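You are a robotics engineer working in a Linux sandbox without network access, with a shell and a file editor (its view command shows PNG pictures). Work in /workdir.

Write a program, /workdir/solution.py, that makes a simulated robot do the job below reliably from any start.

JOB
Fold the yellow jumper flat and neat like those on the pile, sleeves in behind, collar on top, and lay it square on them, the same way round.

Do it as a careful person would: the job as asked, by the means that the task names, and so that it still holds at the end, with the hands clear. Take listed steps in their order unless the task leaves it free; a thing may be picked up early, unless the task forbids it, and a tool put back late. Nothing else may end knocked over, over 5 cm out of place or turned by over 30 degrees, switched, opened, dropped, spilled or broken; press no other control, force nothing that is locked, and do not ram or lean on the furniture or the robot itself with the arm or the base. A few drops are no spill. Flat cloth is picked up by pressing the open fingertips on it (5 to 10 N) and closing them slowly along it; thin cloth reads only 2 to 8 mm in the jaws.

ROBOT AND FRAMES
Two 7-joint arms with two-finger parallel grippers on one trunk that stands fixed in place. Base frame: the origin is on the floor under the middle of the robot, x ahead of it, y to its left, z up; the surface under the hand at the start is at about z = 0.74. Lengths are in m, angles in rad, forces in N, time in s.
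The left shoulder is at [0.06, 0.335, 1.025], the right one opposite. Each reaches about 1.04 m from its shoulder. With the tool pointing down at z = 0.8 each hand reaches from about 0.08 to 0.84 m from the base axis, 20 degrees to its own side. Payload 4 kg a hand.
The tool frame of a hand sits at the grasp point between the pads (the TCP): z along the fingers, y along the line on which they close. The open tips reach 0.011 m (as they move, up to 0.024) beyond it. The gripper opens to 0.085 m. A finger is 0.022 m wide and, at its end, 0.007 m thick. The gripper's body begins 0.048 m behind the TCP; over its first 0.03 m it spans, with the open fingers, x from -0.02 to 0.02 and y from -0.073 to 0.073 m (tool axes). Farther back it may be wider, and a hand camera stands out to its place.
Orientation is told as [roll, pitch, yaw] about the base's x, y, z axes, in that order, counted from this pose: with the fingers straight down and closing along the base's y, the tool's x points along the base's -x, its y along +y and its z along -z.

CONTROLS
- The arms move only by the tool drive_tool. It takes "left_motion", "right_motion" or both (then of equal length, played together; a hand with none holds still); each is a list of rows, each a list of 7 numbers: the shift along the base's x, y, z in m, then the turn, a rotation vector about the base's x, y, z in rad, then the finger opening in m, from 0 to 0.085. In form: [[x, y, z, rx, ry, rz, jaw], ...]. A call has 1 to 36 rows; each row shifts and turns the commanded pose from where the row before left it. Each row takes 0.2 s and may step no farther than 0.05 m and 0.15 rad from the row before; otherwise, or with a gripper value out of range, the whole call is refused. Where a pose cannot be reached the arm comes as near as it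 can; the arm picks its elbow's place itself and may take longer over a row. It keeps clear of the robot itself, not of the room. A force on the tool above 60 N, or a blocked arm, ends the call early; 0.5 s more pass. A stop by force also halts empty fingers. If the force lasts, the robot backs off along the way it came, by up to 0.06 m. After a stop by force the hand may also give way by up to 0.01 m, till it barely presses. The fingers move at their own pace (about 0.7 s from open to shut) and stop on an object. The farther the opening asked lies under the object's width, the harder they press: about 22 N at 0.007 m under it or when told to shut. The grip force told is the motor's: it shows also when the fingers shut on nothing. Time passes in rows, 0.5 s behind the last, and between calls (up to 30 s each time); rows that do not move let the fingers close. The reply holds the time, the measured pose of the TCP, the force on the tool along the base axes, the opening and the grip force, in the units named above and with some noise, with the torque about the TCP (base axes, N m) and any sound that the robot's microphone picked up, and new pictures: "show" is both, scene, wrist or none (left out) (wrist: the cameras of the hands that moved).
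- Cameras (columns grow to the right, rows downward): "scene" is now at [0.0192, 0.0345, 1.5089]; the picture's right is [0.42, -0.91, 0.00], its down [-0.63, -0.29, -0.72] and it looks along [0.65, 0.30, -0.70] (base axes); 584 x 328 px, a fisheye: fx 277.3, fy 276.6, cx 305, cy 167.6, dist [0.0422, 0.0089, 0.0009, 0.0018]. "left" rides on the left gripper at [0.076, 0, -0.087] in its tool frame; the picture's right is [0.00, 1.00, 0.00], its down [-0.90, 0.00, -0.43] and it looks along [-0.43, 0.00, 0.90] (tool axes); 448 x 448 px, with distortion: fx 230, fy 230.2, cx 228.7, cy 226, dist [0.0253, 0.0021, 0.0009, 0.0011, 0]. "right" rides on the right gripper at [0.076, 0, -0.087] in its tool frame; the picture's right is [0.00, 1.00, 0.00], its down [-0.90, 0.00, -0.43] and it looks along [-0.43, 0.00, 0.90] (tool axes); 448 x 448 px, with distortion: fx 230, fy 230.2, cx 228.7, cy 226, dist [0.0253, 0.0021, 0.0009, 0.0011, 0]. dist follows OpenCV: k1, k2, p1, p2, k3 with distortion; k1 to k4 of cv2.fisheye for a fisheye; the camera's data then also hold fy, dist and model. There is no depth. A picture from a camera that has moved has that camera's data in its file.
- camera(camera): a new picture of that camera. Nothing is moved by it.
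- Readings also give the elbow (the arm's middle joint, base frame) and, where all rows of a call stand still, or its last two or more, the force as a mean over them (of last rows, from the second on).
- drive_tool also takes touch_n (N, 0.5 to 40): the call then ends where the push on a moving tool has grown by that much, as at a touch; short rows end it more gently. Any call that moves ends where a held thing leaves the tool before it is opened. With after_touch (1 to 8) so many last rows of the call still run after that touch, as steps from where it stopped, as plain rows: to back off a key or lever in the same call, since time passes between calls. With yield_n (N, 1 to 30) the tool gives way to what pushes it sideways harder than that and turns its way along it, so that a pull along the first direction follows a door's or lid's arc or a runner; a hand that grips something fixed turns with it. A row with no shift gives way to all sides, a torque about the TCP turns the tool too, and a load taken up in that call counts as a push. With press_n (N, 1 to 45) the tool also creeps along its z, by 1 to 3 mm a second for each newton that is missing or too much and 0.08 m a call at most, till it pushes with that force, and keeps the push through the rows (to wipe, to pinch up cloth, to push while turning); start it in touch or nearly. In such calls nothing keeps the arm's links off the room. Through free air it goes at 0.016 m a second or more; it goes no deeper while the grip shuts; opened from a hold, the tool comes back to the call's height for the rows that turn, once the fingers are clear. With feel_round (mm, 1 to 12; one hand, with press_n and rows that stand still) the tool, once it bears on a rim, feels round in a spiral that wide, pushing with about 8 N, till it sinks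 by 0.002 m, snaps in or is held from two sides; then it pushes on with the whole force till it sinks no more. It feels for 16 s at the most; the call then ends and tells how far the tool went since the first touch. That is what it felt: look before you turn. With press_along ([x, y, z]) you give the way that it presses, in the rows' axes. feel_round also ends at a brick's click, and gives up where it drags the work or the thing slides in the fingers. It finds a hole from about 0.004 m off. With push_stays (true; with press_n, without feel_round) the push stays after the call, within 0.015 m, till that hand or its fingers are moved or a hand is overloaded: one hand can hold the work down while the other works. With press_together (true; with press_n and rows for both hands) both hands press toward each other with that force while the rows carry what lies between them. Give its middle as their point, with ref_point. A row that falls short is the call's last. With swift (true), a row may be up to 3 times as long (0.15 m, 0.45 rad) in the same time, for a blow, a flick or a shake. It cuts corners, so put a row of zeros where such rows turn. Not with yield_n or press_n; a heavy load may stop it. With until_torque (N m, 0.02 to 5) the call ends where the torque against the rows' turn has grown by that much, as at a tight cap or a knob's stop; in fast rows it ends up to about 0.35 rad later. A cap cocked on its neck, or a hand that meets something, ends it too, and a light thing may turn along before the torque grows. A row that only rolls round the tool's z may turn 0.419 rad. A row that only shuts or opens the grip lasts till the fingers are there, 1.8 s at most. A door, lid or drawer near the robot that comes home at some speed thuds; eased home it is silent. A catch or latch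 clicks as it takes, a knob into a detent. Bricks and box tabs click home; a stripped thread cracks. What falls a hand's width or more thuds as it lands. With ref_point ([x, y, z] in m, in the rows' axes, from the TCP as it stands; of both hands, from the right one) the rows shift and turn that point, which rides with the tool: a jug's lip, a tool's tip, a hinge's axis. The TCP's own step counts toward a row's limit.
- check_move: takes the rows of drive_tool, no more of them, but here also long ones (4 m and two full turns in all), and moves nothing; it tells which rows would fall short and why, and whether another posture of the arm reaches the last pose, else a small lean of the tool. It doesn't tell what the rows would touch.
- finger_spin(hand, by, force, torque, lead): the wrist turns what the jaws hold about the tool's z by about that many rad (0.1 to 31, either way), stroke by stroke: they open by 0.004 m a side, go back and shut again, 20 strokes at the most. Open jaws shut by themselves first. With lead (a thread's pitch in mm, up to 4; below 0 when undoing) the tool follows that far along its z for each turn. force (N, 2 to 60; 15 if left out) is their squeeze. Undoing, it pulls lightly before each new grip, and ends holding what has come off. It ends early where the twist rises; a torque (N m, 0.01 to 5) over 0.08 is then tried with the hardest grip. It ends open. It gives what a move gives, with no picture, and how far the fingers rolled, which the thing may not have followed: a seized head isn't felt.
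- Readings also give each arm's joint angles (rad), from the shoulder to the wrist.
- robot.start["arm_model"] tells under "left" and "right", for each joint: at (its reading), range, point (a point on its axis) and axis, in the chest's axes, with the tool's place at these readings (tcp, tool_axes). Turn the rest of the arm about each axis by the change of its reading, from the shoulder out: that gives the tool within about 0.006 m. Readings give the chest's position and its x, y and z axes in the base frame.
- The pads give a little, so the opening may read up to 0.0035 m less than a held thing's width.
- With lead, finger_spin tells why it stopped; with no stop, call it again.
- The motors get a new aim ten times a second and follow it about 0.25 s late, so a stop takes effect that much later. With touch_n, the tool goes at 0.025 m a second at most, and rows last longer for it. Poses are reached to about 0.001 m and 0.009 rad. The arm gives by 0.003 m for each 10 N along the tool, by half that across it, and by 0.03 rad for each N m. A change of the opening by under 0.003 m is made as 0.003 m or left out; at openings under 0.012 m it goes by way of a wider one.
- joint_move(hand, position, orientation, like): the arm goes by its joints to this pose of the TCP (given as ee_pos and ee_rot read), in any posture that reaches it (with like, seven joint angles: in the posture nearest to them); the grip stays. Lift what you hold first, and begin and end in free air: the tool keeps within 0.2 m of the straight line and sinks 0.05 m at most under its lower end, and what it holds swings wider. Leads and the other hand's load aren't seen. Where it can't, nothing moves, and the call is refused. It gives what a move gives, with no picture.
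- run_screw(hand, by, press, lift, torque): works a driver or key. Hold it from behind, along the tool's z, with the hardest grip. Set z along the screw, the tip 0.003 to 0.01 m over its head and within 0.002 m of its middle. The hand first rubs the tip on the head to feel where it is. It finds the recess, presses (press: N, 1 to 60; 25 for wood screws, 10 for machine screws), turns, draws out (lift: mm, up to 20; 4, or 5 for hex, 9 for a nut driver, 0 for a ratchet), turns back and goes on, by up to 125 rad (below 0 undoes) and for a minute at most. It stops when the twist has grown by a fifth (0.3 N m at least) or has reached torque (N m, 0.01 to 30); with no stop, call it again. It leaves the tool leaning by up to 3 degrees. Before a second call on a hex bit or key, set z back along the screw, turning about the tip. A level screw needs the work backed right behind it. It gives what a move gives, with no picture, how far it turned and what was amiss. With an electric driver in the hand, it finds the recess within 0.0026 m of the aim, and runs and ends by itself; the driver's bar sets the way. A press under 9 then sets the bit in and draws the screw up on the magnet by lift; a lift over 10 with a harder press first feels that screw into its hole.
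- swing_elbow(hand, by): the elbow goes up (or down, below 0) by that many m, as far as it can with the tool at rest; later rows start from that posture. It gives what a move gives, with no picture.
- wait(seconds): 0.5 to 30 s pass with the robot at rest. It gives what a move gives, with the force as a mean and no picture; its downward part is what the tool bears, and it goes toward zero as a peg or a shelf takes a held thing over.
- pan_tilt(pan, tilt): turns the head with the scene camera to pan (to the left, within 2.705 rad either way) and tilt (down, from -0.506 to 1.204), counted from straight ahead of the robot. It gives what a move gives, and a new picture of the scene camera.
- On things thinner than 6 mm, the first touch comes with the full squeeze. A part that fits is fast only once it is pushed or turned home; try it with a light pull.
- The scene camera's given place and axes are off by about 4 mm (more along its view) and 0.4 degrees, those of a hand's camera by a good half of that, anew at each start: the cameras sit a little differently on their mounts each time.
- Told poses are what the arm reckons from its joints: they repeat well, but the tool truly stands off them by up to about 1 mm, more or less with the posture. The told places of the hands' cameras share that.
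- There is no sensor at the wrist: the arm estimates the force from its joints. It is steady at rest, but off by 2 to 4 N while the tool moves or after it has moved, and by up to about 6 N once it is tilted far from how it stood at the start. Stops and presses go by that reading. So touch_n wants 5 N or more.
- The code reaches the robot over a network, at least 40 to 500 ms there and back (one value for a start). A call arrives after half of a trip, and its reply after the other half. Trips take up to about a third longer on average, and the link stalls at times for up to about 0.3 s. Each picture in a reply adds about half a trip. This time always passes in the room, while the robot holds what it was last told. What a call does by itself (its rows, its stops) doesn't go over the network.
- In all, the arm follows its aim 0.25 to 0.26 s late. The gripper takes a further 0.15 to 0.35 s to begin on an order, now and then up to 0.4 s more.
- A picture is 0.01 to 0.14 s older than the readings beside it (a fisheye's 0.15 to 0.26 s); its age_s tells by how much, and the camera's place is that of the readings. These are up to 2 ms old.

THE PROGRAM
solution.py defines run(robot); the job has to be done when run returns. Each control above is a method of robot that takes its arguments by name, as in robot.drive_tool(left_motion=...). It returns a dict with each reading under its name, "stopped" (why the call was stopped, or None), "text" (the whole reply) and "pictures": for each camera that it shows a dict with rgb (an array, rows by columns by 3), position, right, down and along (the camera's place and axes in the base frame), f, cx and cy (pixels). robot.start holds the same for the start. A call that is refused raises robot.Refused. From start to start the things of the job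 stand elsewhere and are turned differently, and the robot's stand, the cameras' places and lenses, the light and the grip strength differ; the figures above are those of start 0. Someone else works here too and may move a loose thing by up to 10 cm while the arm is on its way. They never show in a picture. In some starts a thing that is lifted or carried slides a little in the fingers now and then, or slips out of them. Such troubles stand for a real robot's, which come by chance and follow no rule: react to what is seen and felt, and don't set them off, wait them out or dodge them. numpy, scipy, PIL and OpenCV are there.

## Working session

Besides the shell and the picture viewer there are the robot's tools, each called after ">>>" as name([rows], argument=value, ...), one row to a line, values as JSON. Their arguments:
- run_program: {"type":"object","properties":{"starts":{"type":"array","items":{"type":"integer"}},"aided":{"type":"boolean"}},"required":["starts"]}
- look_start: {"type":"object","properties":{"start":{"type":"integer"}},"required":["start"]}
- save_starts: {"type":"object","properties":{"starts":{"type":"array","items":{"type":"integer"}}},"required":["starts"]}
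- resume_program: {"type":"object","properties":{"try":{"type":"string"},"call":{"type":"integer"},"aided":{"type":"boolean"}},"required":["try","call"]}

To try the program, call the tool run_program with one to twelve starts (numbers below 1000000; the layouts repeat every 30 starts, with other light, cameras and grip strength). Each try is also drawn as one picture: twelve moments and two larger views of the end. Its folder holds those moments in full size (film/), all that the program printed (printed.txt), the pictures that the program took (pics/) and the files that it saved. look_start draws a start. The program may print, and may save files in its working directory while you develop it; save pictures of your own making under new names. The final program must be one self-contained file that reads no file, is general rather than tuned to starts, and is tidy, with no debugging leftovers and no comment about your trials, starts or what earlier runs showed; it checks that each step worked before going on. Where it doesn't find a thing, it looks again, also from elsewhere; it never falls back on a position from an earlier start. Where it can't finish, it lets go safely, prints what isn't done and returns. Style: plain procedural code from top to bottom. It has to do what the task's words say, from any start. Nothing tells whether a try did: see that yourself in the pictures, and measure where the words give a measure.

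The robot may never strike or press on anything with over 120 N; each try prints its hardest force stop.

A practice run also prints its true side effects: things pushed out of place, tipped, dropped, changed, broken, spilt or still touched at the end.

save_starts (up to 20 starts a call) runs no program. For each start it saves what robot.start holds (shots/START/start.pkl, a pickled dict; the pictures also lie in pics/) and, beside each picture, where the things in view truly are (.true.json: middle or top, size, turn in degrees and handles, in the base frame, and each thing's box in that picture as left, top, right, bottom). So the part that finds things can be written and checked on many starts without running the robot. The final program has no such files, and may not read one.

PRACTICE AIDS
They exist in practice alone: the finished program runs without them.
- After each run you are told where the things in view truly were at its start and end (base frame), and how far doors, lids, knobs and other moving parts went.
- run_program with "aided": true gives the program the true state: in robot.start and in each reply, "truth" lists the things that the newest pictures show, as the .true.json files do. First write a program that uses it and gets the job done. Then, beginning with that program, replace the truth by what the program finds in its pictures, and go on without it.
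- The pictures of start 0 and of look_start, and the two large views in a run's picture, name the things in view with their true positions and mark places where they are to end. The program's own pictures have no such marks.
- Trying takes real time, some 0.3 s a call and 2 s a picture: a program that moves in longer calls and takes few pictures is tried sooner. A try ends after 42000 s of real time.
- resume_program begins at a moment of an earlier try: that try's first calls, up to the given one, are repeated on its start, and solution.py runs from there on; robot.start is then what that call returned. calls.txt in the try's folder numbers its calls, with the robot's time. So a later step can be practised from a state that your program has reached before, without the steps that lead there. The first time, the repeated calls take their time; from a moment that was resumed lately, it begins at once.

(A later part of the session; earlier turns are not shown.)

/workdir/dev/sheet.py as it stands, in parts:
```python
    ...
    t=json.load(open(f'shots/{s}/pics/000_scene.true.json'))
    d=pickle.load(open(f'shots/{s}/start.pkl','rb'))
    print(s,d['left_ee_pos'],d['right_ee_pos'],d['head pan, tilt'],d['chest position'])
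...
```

View /workdir/dev/sheet0.png

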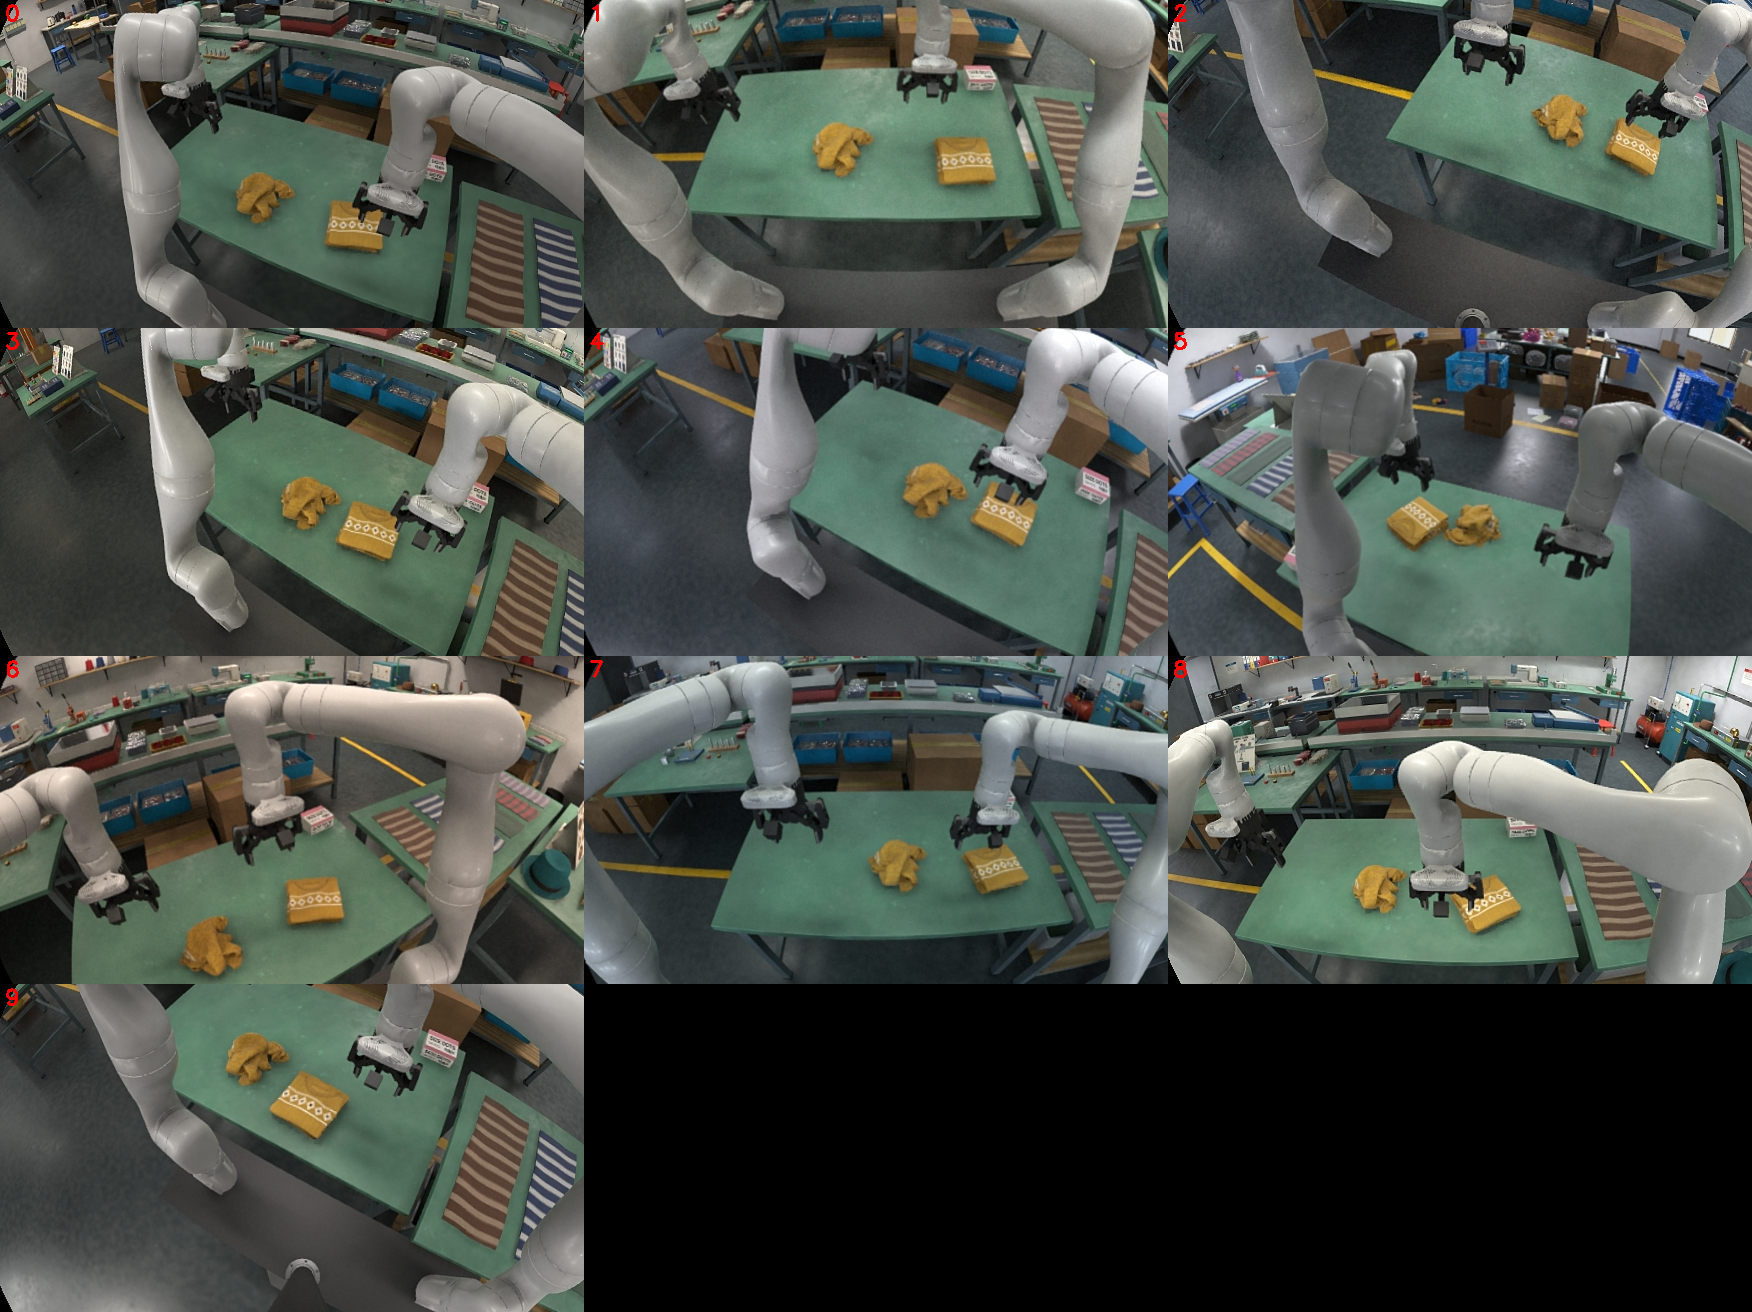

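View /workdir/dev/sheet1.png

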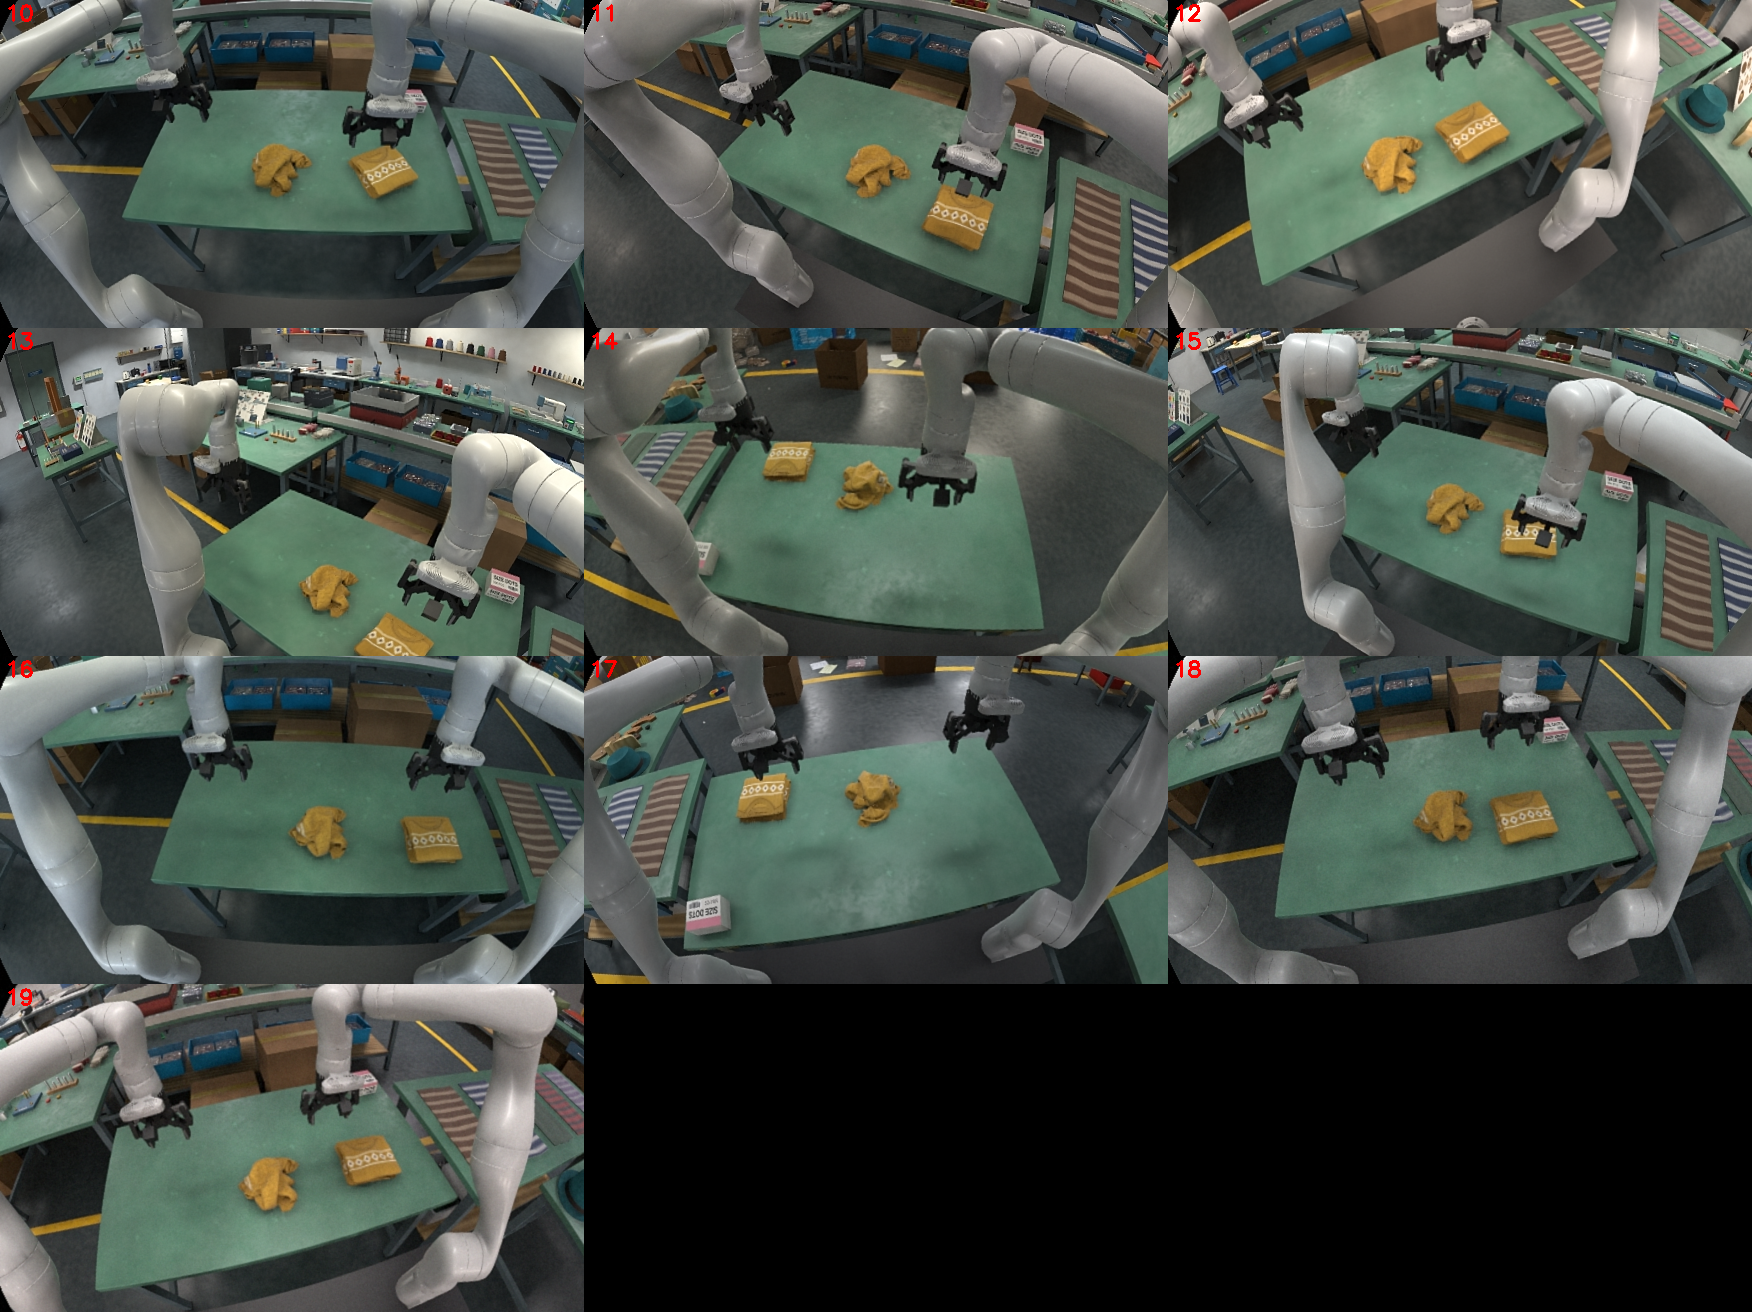

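View /workdir/dev/sheet2.png

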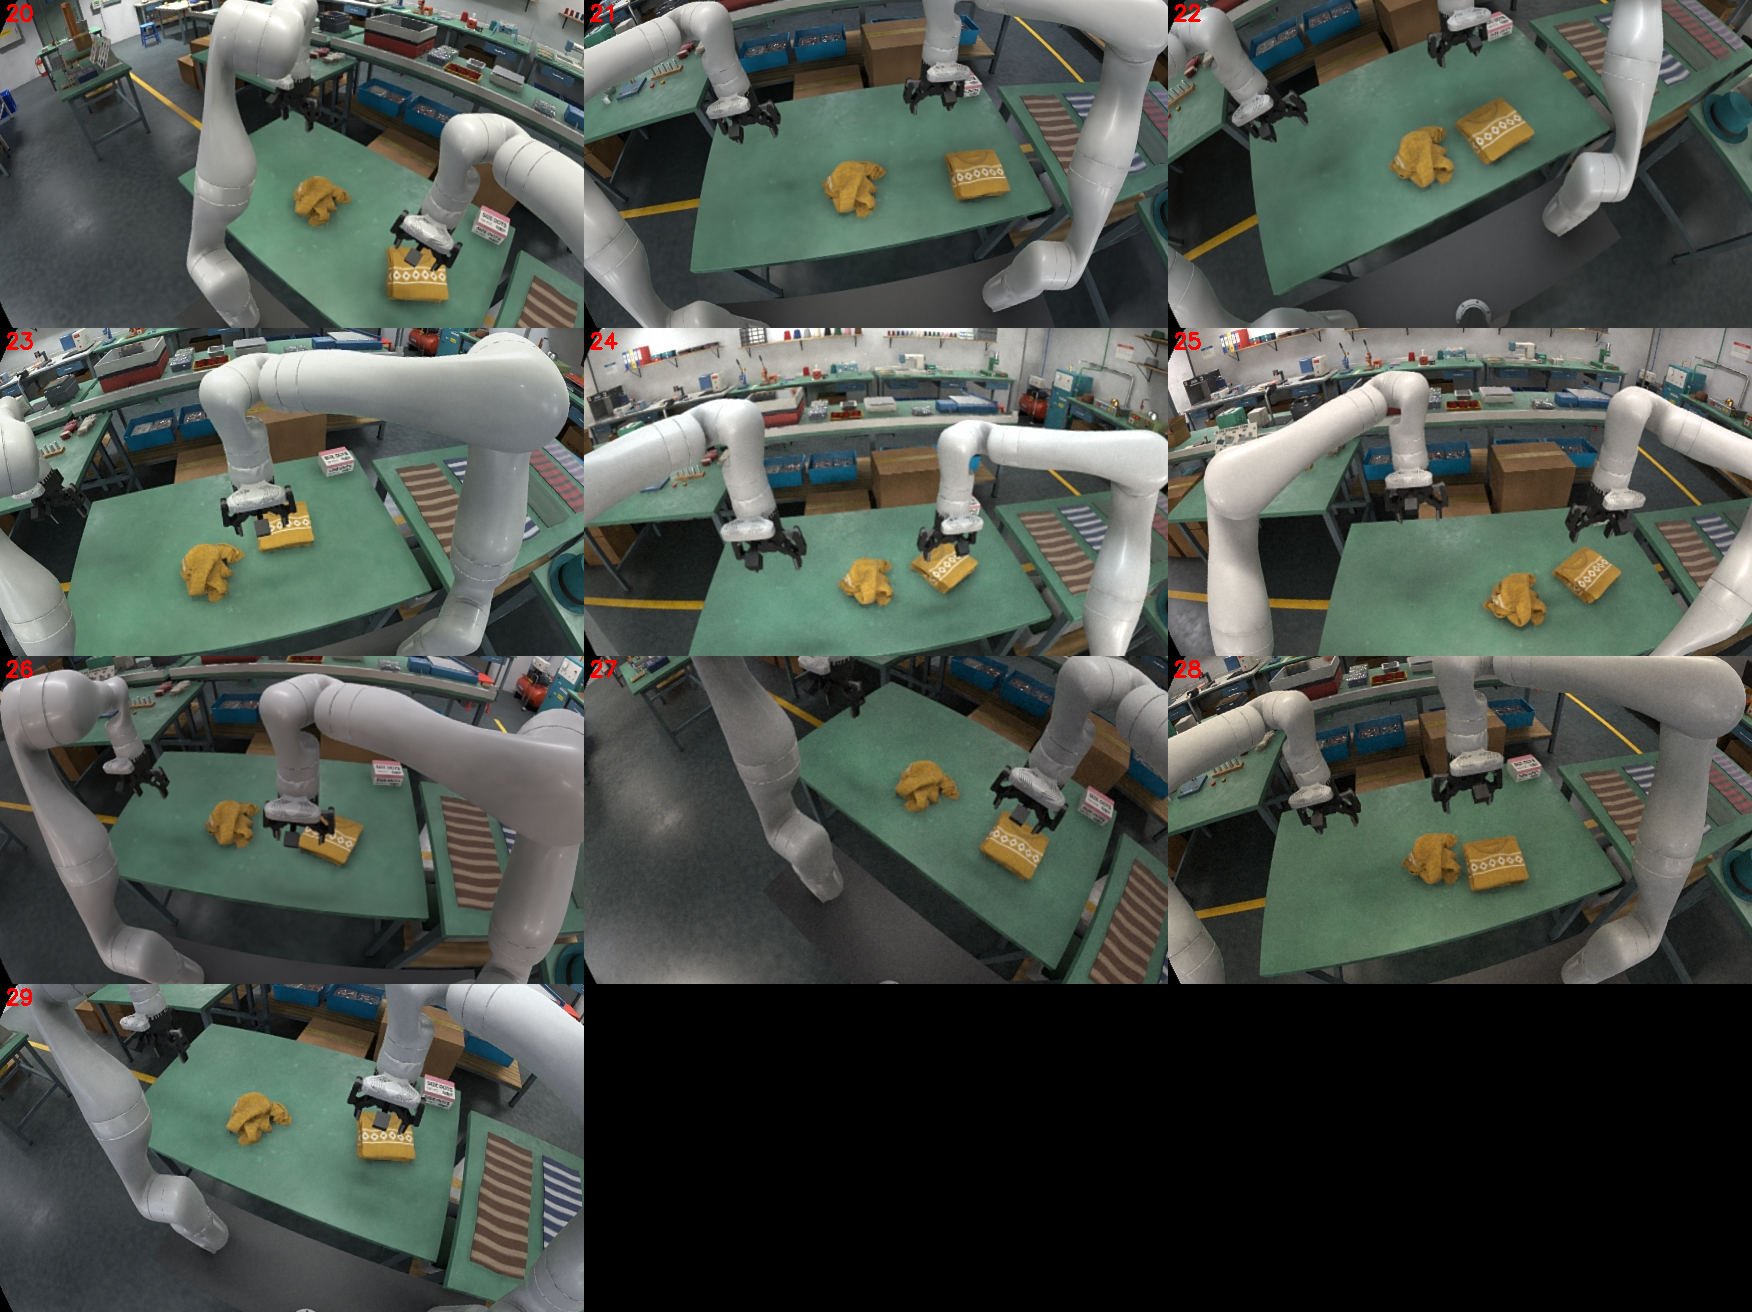

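```bash
cd /workdir; cat > dev/cam.py <<'E'
import numpy as np, cv2, json, pickle
def project(pic, P):
    P=np.asarray(P,float)-np.asarray(pic['position'])
    x,y,z=P@np.asarray(pic['right']),P@np.asarray(pic['down']),P@np.asarray(pic['along'])
    k=pic['dist']
    if pic['model']=='fisheye':
        r=np.hypot(x,y)+1e-12; t=np.arctan2(r,z); t2=t*t
        s=t*(1+t2*(k[0]+t2*(k[1]+t2*(k[2]+t2*k[3]))))/r
        u,v=x*s,y*s; bad=t>1.4
    else:
        bad=z<1e-3; z=np.maximum(z,1e-3); x,y=x/z,y/z; r2=x*x+y*y
        s=1+r2*(k[0]+r2*(k[1]+r2*k[4]))
        u=x*s+2*k[2]*x*y+k[3]*(r2+2*x*x); v=y*s+k[2]*(r2+2*y*y)+2*k[3]*x*y
        bad|=r2>4
    return np.stack([np.where(bad,-1e4,u*pic['f']+pic['cx']),np.where(bad,-1e4,v*pic['fy']+pic['cy'])],-1)
def ortho(pic,z,x0=0.1,x1=1.1,y0=-0.8,y1=1.1,res=0.002):
    xs=np.arange(x1,x0,-res); ys=np.arange(y1,y0,-res)
    X,Y=np.meshgrid(xs,ys,indexing='ij')
    uv=project(pic,np.stack([X,Y,X*0+z],-1)).astype(np.float32)
    return cv2.remap(pic['rgb'],uv[...,0],uv[...,1],cv2.INTER_CUBIC)
def load(path):
    d=json.load(open(path.replace('.png','.json'))); d['rgb']=cv2.imread(path)[...,::-1].copy(); return d
def save(path,rgb): cv2.imwrite(path,np.ascontiguousarray(rgb[...,::-1]))
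E
cat > dev/o.py <<'E'
import sys; sys.path.insert(0,'dev')
from cam import *
ims=[]
for s in range(30):
    d=pickle.load(open(f'shots/{s}/start.pkl','rb'))
    print(s,d['left_joint angles'],d['right_joint angles'],d['left_ee_rot'],d['right_ee_rot'],d['pictures']['scene']['f'],d['pictures']['left']['f'])
    im=ortho(d['pictures']['scene'],0.74,0.0,1.2,-1.0,1.3,0.006)
    cv2.putText(im,str(s),(5,20),0,0.7,(255,0,0),2)
    for y in(.335,-.335): cv2.circle(im,(int((1.3-y)/.006),int((1.2-.06)/.006)),4,(255,0,0),-1); cv2.circle(im,(int((1.3-y)/.006),int((1.2-.06)/.006)),int(.85/.006),(255,0,0),1)
    ims.append(im)
save('dev/o.png',np.vstack([np.hstack(ims[i:i+5]) for i in range(0,30,5)]))
E
python3 dev/o.py
```

```text
0 [-0.091, 0.436, 0.686, 1.335, -0.272, 1.464, -2.381] [0.782, 0.389, -0.058, 1.414, 0.023, 1.34, 2.302] [0.0, 0.002, 0.0] [0.0, 0.0, 0.0] 277.3 230.0
1 [0.4, 0.314, 0.885, 1.613, -0.246, 1.333, -2.616] [0.244, 0.609, -0.422, 1.197, 0.241, 1.382, 2.498] [0.002, 0.002, -0.005] [0.0, 0.0, 0.0] 277.3 230.0
2 [0.145, 0.286, -0.408, 1.485, 0.115, 1.395, 2.583] [-0.508, 0.59, -1.176, 1.545, 0.553, 1.375, 2.428] [0.0, 0.0, 0.0] [0.0, -0.004, 0.003] 277.3 230.0
3 [-0.155, 0.349, 0.606, 1.379, -0.195, 1.475, -2.391] [0.82, 0.401, -0.014, 1.412, 0.007, 1.328, 2.307] [0.0, 0.002, 0.002] [0.0, 0.0, 0.0] 277.3 230.0
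4 [0.602, 0.435, 1.211, 1.389, -0.405, 1.588, -2.574] [0.798, 0.356, 0.0, 1.429, 0.0, 1.356, 2.344] [0.0, 0.0, 0.0] [0.002, 0.0, 0.001] 277.3 230.0
5 [0.55, 0.414, 1.056, 1.489, -0.36, 1.445, -2.627] [0.7, 0.304, -0.072, 1.478, 0.021, 1.36, 2.367] [0.002, -0.002, -0.002] [0.0, 0.0, -0.002] 277.3 230.0
6 [0.094, 0.34, -0.536, 1.482, 0.175, 1.367, 2.499] [-0.293, 0.271, -0.885, 1.459, 0.208, 1.508, 2.555] [-0.002, -0.002, 0.0] [0.0, 0.0, 0.002] 277.3 230.0
7 [-0.066, 0.244, -0.606, 1.442, 0.138, 1.497, 2.608] [-0.428, 0.56, -1.042, 1.553, 0.496, 1.314, 2.468] [0.0, 0.0, 0.0] [0.0, -0.002, 0.0] 277.3 230.0
8 [0.164, 0.206, 0.761, 1.484, -0.141, 1.506, -2.546] [0.873, 0.445, -0.003, 1.312, 0.002, 1.382, 2.265] [0.002, -0.002, 0.0] [0.002, -0.002, 0.0] 277.3 230.0
9 [0.115, 0.201, 0.579, 1.491, -0.11, 1.484, -2.677] [0.866, 0.483, -0.045, 1.367, 0.024, 1.29, 2.229] [0.0, 0.0, 0.001] [0.0, -0.004, 0.0] 277.3 230.0
10 [-0.696, 0.564, -1.285, 1.377, 0.538, 1.583, 2.608] [0.028, 0.37, -0.661, 1.457, 0.225, 1.393, 2.445] [-0.001, -0.002, 0.003] [0.0, 0.0, 0.002] 277.3 230.0
11 [-0.234, 0.047, 0.333, 1.831, -0.016, 1.265, -2.569] [0.819, 0.419, -0.03, 1.421, 0.012, 1.3, 2.29] [0.0, -0.001, -0.002] [0.002, -0.002, -0.002] 277.3 230.0
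12 [-0.094, 0.489, -0.661, 1.361, 0.297, 1.391, 2.58] [-0.595, 0.576, -1.243, 1.553, 0.55, 1.408, 2.452] [0.0, 0.0, 0.0] [0.002, 0.0, 0.0] 277.3 230.0
13 [-0.513, 0.286, 0.222, 1.41, -0.063, 1.45, -2.409] [0.902, 0.401, 0.086, 1.225, -0.033, 1.517, 2.32] [0.0, 0.0, 0.0] [-0.002, 0.0, 0.0] 277.3 230.0
14 [0.218, 0.274, 0.543, 1.473, -0.141, 1.433, -2.813] [0.625, 0.281, -0.148, 1.487, 0.044, 1.374, 2.368] [0.0, 0.0, 0.0] [0.0, -0.002, 0.0] 277.3 230.0
15 [-0.154, 0.482, 0.66, 1.386, -0.293, 1.372, -2.327] [0.831, 0.405, -0.007, 1.393, 0.003, 1.344, 2.306] [0.0, -0.002, 0.0] [0.0, 0.0, 0.001] 277.3 230.0
16 [-0.206, 0.435, -0.682, 1.461, 0.278, 1.342, 2.649] [-0.707, 0.618, -1.431, 1.531, 0.613, 1.524, 2.414] [0.002, -0.002, -0.002] [0.0, 0.0, 0.0] 277.3 230.0
17 [-0.059, 0.548, -0.721, 1.311, 0.354, 1.412, 2.499] [-0.78, 0.536, -1.429, 1.47, 0.531, 1.585, 2.524] [0.0, 0.0, 0.0] [0.0, 0.0, 0.0] 277.3 230.0
18 [0.073, 0.293, -0.518, 1.417, 0.145, 1.468, 2.553] [-0.23, 0.503, -0.859, 1.342, 0.375, 1.461, 2.539] [0.0, 0.0, 0.0] [0.0, 0.0, 0.001] 277.3 230.0
19 [-0.091, 0.501, -0.67, 1.365, 0.307, 1.382, 2.566] [-0.379, 0.565, -1.012, 1.518, 0.487, 1.328, 2.461] [0.0, 0.002, 0.0] [0.0, 0.0, 0.0] 277.3 230.0
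20 [0.051, 0.384, 0.71, 1.337, -0.251, 1.508, -2.503] [0.904, 0.483, 0.019, 1.358, -0.01, 1.299, 2.257] [-0.002, -0.002, 0.0] [0.002, 0.0, 0.0] 277.3 230.0
21 [-0.335, 0.518, -0.941, 1.457, 0.419, 1.379, 2.519] [-0.353, 0.517, -0.96, 1.459, 0.426, 1.384, 2.519] [0.0, 0.002, 0.0] [0.0, 0.0, 0.0] 277.3 230.0
22 [-0.159, 0.483, -0.661, 1.501, 0.305, 1.264, 2.601] [-0.534, 0.604, -1.199, 1.573, 0.572, 1.361, 2.416] [0.0, 0.0, 0.0] [0.0, 0.0, 0.0] 277.3 230.0
23 [0.202, 0.557, 0.948, 1.304, -0.445, 1.497, -2.44] [0.688, 0.326, -0.112, 1.487, 0.04, 1.328, 2.339] [0.0, 0.0, 0.0] [0.0, -0.003, 0.0] 277.3 230.0
24 [0.0, 0.283, -0.586, 1.408, 0.154, 1.499, 2.562] [-0.445, 0.567, -1.086, 1.527, 0.508, 1.353, 2.456] [0.0, 0.004, -0.002] [0.002, -0.002, 0.0] 277.3 230.0
25 [0.29, 0.642, -0.501, 0.916, 0.291, 1.642, 2.456] [2.094, -0.681, 1.351, 1.635, 0.665, 1.655, 2.407] [0.0, 0.0, 0.004] [0.002, -0.002, 0.0] 277.3 230.0
26 [-0.086, 0.415, 0.482, 1.524, -0.197, 1.251, -2.546] [0.909, 0.482, 0.012, 1.304, -0.007, 1.354, 2.246] [0.0, 0.0, 0.0] [0.002, 0.0, 0.002] 277.3 230.0
27 [-0.129, 0.124, 0.494, 1.663, -0.059, 1.37, -2.512] [0.841, 0.412, -0.009, 1.342, 0.003, 1.388, 2.293] [0.0, 0.0, 0.002] [0.0, 0.0, 0.002] 277.3 230.0
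28 [-0.115, 0.538, -0.756, 1.358, 0.365, 1.386, 2.506] [-0.028, 0.351, -0.71, 1.422, 0.227, 1.452, 2.463] [0.0, -0.002, 0.002] [0.0, 0.0, 0.0] 277.3 230.0
29 [-0.344, 0.257, 0.401, 1.58, -0.103, 1.325, -2.384] [0.873, 0.387, 0.077, 1.396, -0.03, 1.36, 2.342] [0.0, 0.0, 0.0] [0.0, 0.0, -0.003] 277.3 230.0
```

View /workdir/dev/o.png

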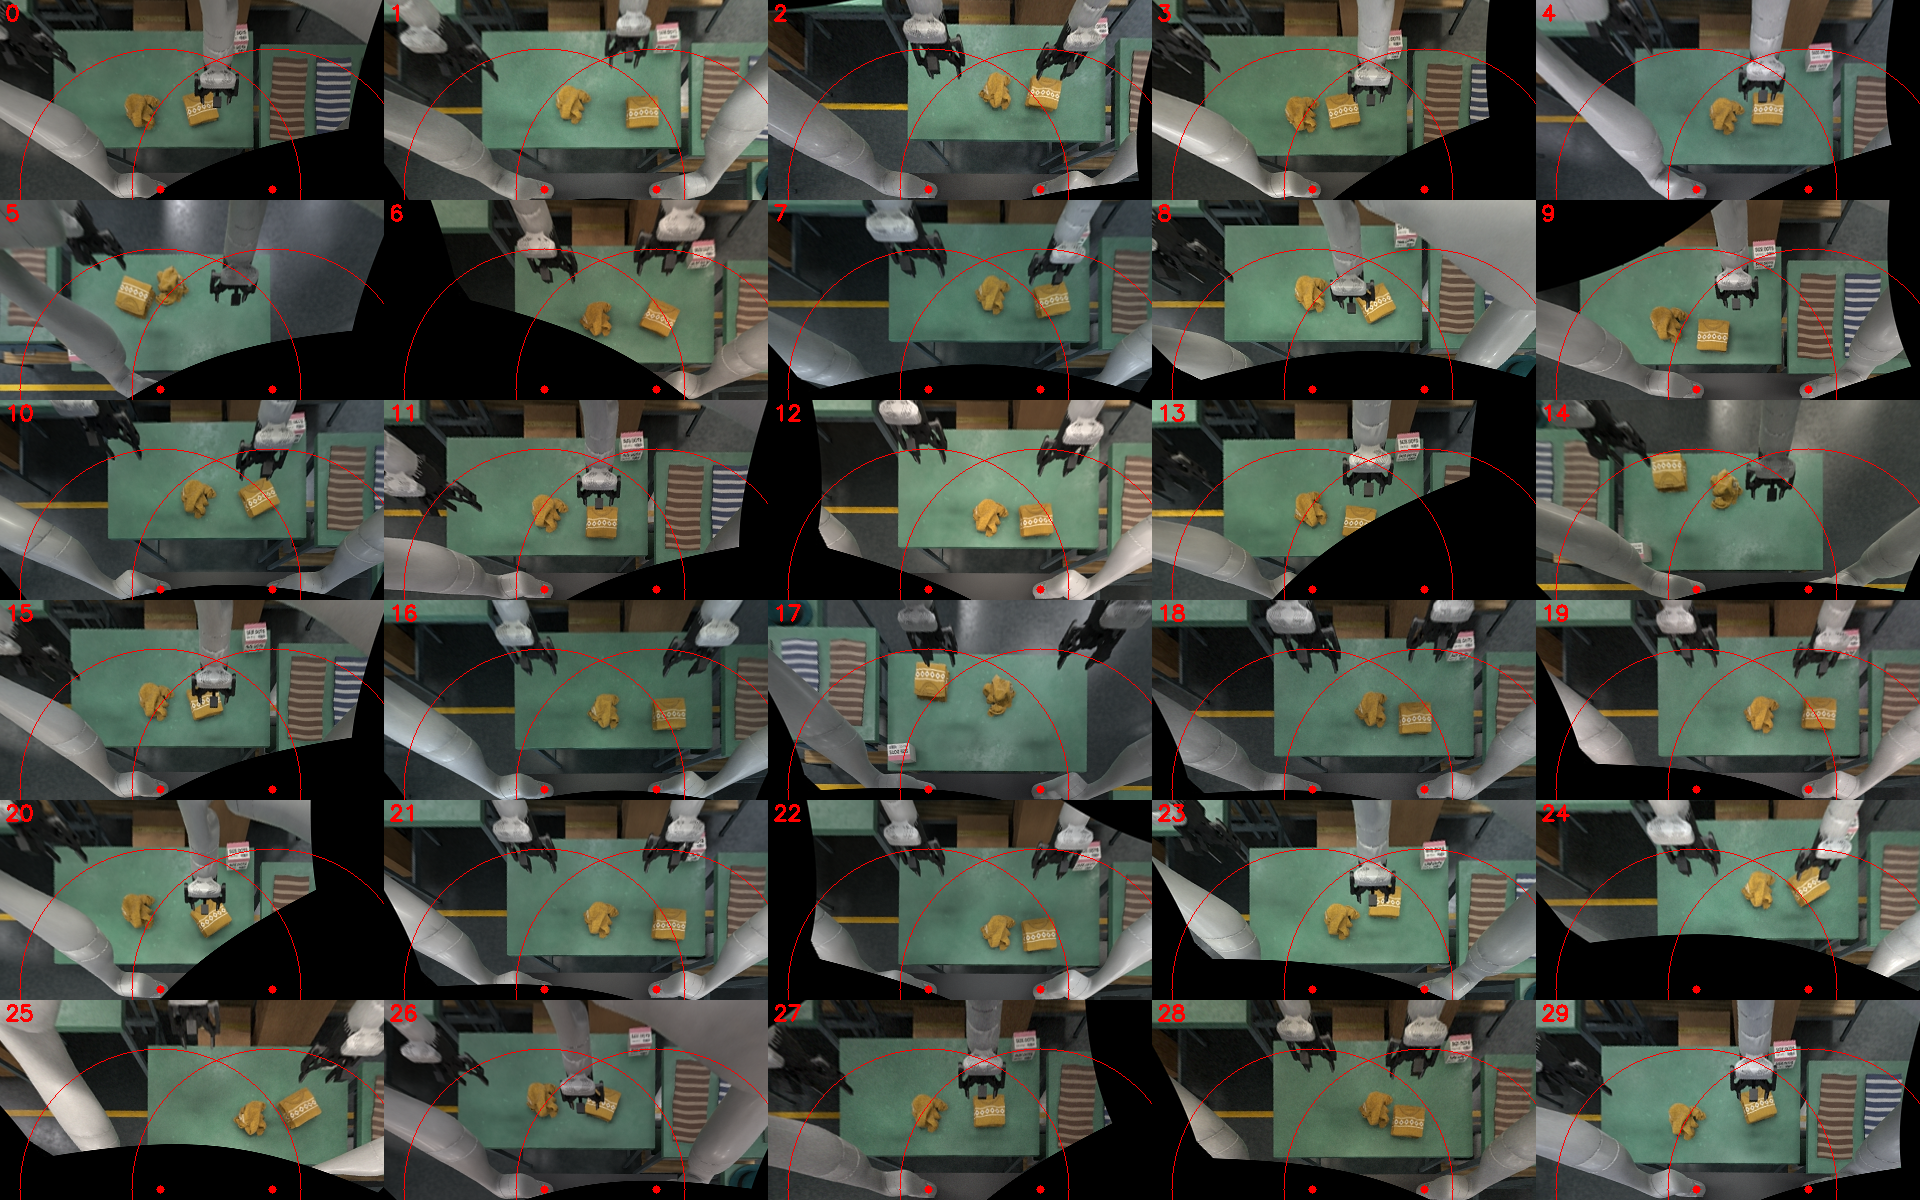

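```bash
cd /workdir; cat > dev/lib0.py <<'E'
import numpy as np, cv2, time, pickle
from scipy.spatial.transform import Rotation as Rot
R0=Rot.from_matrix(np.diag([-1.,1,-1]))
S={}
def ori(yaw=0,pitch=0,roll=0): return Rot.from_euler('xyz',[roll,pitch,yaw])
def note(r,label=''):
    S['r']=r; S['n']=S.get('n',0)+1
    print(f"#{S['n']} {label} t={r['time_s']:.1f} real={time.time()-S['t0']:.0f} stop={r['stopped']}",
      *[f"\n     {h[0]} {r[h+'_ee_pos']} {r[h+'_ee_rot']} F{r[h+'_force']} gap {r[h+'_finger_gap']} {r[h+'_finger_force']} j{r[h+'_joint angles']}" for h in('left','right')])
    if r.get('truth'):
        for th in (r['truth']['things'] if isinstance(r['truth'],dict) else r['truth']):
            if th['name']=='yellow jumper': print('     T',{k:v for k,v in th.items() if k in('centre','own_corners','neck','lies_open','top_z')})
    return r
def init(robot):
    S['robot']=robot; S['t0']=time.time(); r=robot.start; note(r,'start')
    for h in('left','right'):
        S[h]=[np.array(r[h+'_ee_pos']),Rot.from_euler('xyz',r[h+'_ee_rot']),0.085 if r[h+'_finger_gap']>0.02 else 0.0]
def truth(name='yellow jumper'):
    t=S['r']['truth']; t=t['things'] if isinstance(t,dict) else t
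    return [x for x in t if x['name']==name][0]
def sync(h):
    r=S['r']; S[h][0]=np.array(r[h+'_ee_pos']); S[h][1]=Rot.from_euler('xyz',r[h+'_ee_rot'])
def path(ways,step=0.045,turn=0.14,show=None,label='',hold=0,**kw):
    """ways: {hand:[(pos|None,rot|None,jaw|None),...]}"""
    rows={h:[] for h in ways}; n=len(next(iter(ways.values())))
    for i in range(n):
        k=1; d={}
        for h in ways:
            p,q,j=ways[h][i]; p0,q0,j0=S[h]
            p=p0 if p is None else np.array(p,float); q=q0 if q is None else q; j=j0 if j is None else j
            d[h]=(p-p0,(q*q0.inv()).as_rotvec(),j); S[h]=[p,q,j]
            k=max(k,int(np.ceil(np.linalg.norm(d[h][0])/step-1e-6)),int(np.ceil(np.linalg.norm(d[h][1])/turn-1e-6)))
        for h in ways: rows[h]+=[[*map(float,d[h][0]/k),*map(float,d[h][1]/k),float(d[h][2])]]*k
    for h in ways: rows[h]+=[[0,0,0,0,0,0,float(S[h][2])]]*hold
    N=len(rows[h])
    for a in range(0,N,36):
        args={h+'_motion':rows[h][a:a+36] for h in ways}
        if show and a+36>=N: args['show']=show
        r=note(S['robot'].drive_tool(**args,**kw),label)
        if r['stopped']: print(r['text'][:400]); break
    for h in ways:
        if r['stopped'] or kw.get('press_n') or kw.get('touch_n') or np.linalg.norm(np.array(r[h+'_ee_pos'])-S[h][0])>0.012:
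            sync(h)
    return r
def go(h,p=None,q=None,j=None,**kw): return path({h:[(p,q,j)]},**kw)
def go2(pl,pr,ql=None,qr=None,j=None,**kw): return path({'left':[(pl,ql,j)],'right':[(pr,qr,j)]},**kw)
def cam(c='scene'): return note(S['robot'].camera(camera=c),'cam')
def head(p,t): return note(S['robot'].pan_tilt(pan=p,tilt=t),'head')
E
cat dev/lib0.py > solution.py; cat >> solution.py <<'E'
def run(robot):
    init(robot)
    c=np.array(truth()['centre']); p=np.array(truth('folded yellow jumper')['centre'])
    go2([c[0]+.02,c[1],0.9],[p[0]+.02,p[1],0.88],ori(0,0.43),ori(0,0.43),show='both',label='look')
    go2([c[0]-.1,c[1],0.88],[p[0]-.14,p[1],0.8],ori(0,-0.4),ori(0,-0.6),show='wrist',label='look')
    go2([c[0],c[1],0.9],[0.4,-0.5,1.0],ori(),ori(),show='both')
    r=go('left',[c[0],c[1],0.74],touch_n=6,show='both',label='touch'); print(r['text'])
    r=go('left',j=0,hold=4,show='wrist',label='shut'); print(r['text'])
    r=go('left',[c[0],c[1],1.05],show='both',label='lift')
    r=go('left',[c[0],c[1],1.3],show='both',label='lift')
    head(0.3,0.7)
    go('right',[0.45,-0.25,1.0],ori(0,0,1.1),show='both')
E
```

```text
(no output)
```

>>> run_program(starts=[1], aided=true)

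```text
start 1: the program ran to its end; ended at 33 s after 9 calls; force stops 0; side effects: jumper is still touched; picture: runs/004_start1/film.png
truly, at the start (base frame, m): yellow jumper middle [0.569, 0.179, 0.764], its own corners (two of the hem, then the upper outer ends) [[0.61, 0.268, 0.745], [0.63, 0.071, 0.743], [0.581, 0.131, 0.748], [0.516, 0.19, 0.743]], the middle of its top edge [0.639, 0.183, 0.741], 20% lying open; folded yellow jumper middle [0.511, -0.242, 0.778], turned -87.0 degrees; folded yellow jumper middle [0.516, -0.234, 0.753], turned -90.0 degrees
truly, at the end (base frame, m): yellow jumper middle [0.569, 0.18, 1.124], its own corners (two of the hem, then the upper outer ends) [[0.544, 0.189, 0.991], [0.651, 0.156, 0.97], [0.574, 0.171, 1.123], [0.512, 0.184, 1.127]], the middle of its top edge [0.645, 0.18, 1.138], 11% lying open; folded yellow jumper middle [0.511, -0.242, 0.778], turned -87.0 degrees; folded yellow jumper middle [0.516, -0.234, 0.753], turned -90.0 degrees
1, 0.13]
right_finger_gap: 0.0853
right_finger_force: 0.1
right_joint angles: [-1.332, 0.52, -1.292, 1.735, 0.518, 1.293, 3.061]
right_elbow: [0.0989, -0.5308, 1.393]
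left joints allow a turn about the tool's z of: [6.283, -0.349]
chest position: [-0.0006, -0.0001, 1.0249]
chest axes: [[1.0, 0.0, 0.0004], [0.0, 1.0, 0.0001], [-0.0004, -0.0001, 1.0]]
head pan, tilt: [0.009, 1.004]
#7 lift t=25.0 real=222 stop=None 
     l [0.5693, 0.1776, 1.0492] [0.007, 0.0, 0.002] F[0.1, -1.1, -2.9] gap 0.0201 38.9 j[0.817, 0.716, 1.147, 1.133, -0.637, 1.646, -2.985] 
     r [0.3997, -0.5007, 0.9996] [0.002, 0.001, -0.002] F[1.4, -1.9, 0.7] gap 0.0853 0.0 j[-1.332, 0.52, -1.292, 1.735, 0.518, 1.292, 3.063]
     T {'centre': [0.57, 0.18, 1.004], 'top_z': 1.078, 'own_corners': [[0.546, 0.187, 0.871], [0.65, 0.169, 0.851], [0.575, 0.169, 1.004], [0.513, 0.182, 1.007]], 'lies_open': 0.11, 'neck': [0.647, 0.179, 1.018]}
#8 lift t=27.6 real=276 stop=None 
     l [0.5683, 0.1786, 1.168] [0.005, -0.002, 0.002] F[-1.6, 0.8, -2.8] gap 0.0201 39.6 j[0.675, 0.726, 1.288, 0.681, -0.798, 2.053, -3.065] 
     r [0.3997, -0.5007, 0.9996] [0.002, 0.001, -0.002] F[1.2, -1.1, 0.9] gap 0.0853 0.0 j[-1.332, 0.52, -1.292, 1.735, 0.518, 1.293, 3.061]
     T {'centre': [0.569, 0.18, 1.123], 'top_z': 1.196, 'own_corners': [[0.543, 0.191, 0.991], [0.649, 0.16, 0.969], [0.574, 0.17, 1.122], [0.512, 0.184, 1.126]], 'lies_open': 0.11, 'neck': [0.645, 0.18, 1.137]}
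#9 head t=29.6 real=325 stop=None 
     l [0.5683, 0.1786, 1.168] [0.005, -0.002, 0.002] F[-1.3, 0.9, -3.0] gap 0.0201 39.0 j[0.675, 0.726, 1.288, 0.681, -0.798, 2.053, -3.065] 
     r [0.3997, -0.5007, 0.9997] [0.002, 0.001, -0.002] F[1.1, -1.0, 1.0] gap 0.0853 0.1 j[-1.332, 0.52, -1.292, 1.735, 0.518, 1.293, 3.061]
     T {'centre': [0.569, 0.18, 1.123], 'top_z': 1.196, 'own_corners': [[0.545, 0.19, 0.99], [0.65, 0.157, 0.969], [0.574, 0.17, 1.122], [0.512, 0.184, 1.126]], 'lies_open': 0.11, 'neck': [0.645, 0.18, 1.137]}
#10  t=32.3 real=386 stop=None 
     l [0.5685, 0.1789, 1.1685] [0.005, -0.002, 0.002] F[-0.8, 1.5, -2.2] gap 0.0201 38.8 j[0.672, 0.726, 1.288, 0.675, -0.799, 2.056, -3.067] 
     r [0.4495, -0.2509, 1.0] [1.101, 0.004, -0.002] F[2.0, -0.5, 2.6] gap 0.0853 0.0 j[-1.194, 1.365, -1.679, 1.82, 0.365, 1.035, 2.761]
     T {'centre': [0.569, 0.18, 1.123], 'top_z': 1.197, 'own_corners': [[0.544, 0.189, 0.991], [0.651, 0.156, 0.97], [0.574, 0.171, 1.123], [0.512, 0.184, 1.127]], 'lies_open': 0.11, 'neck': [0.645, 0.18, 1.138]}
```

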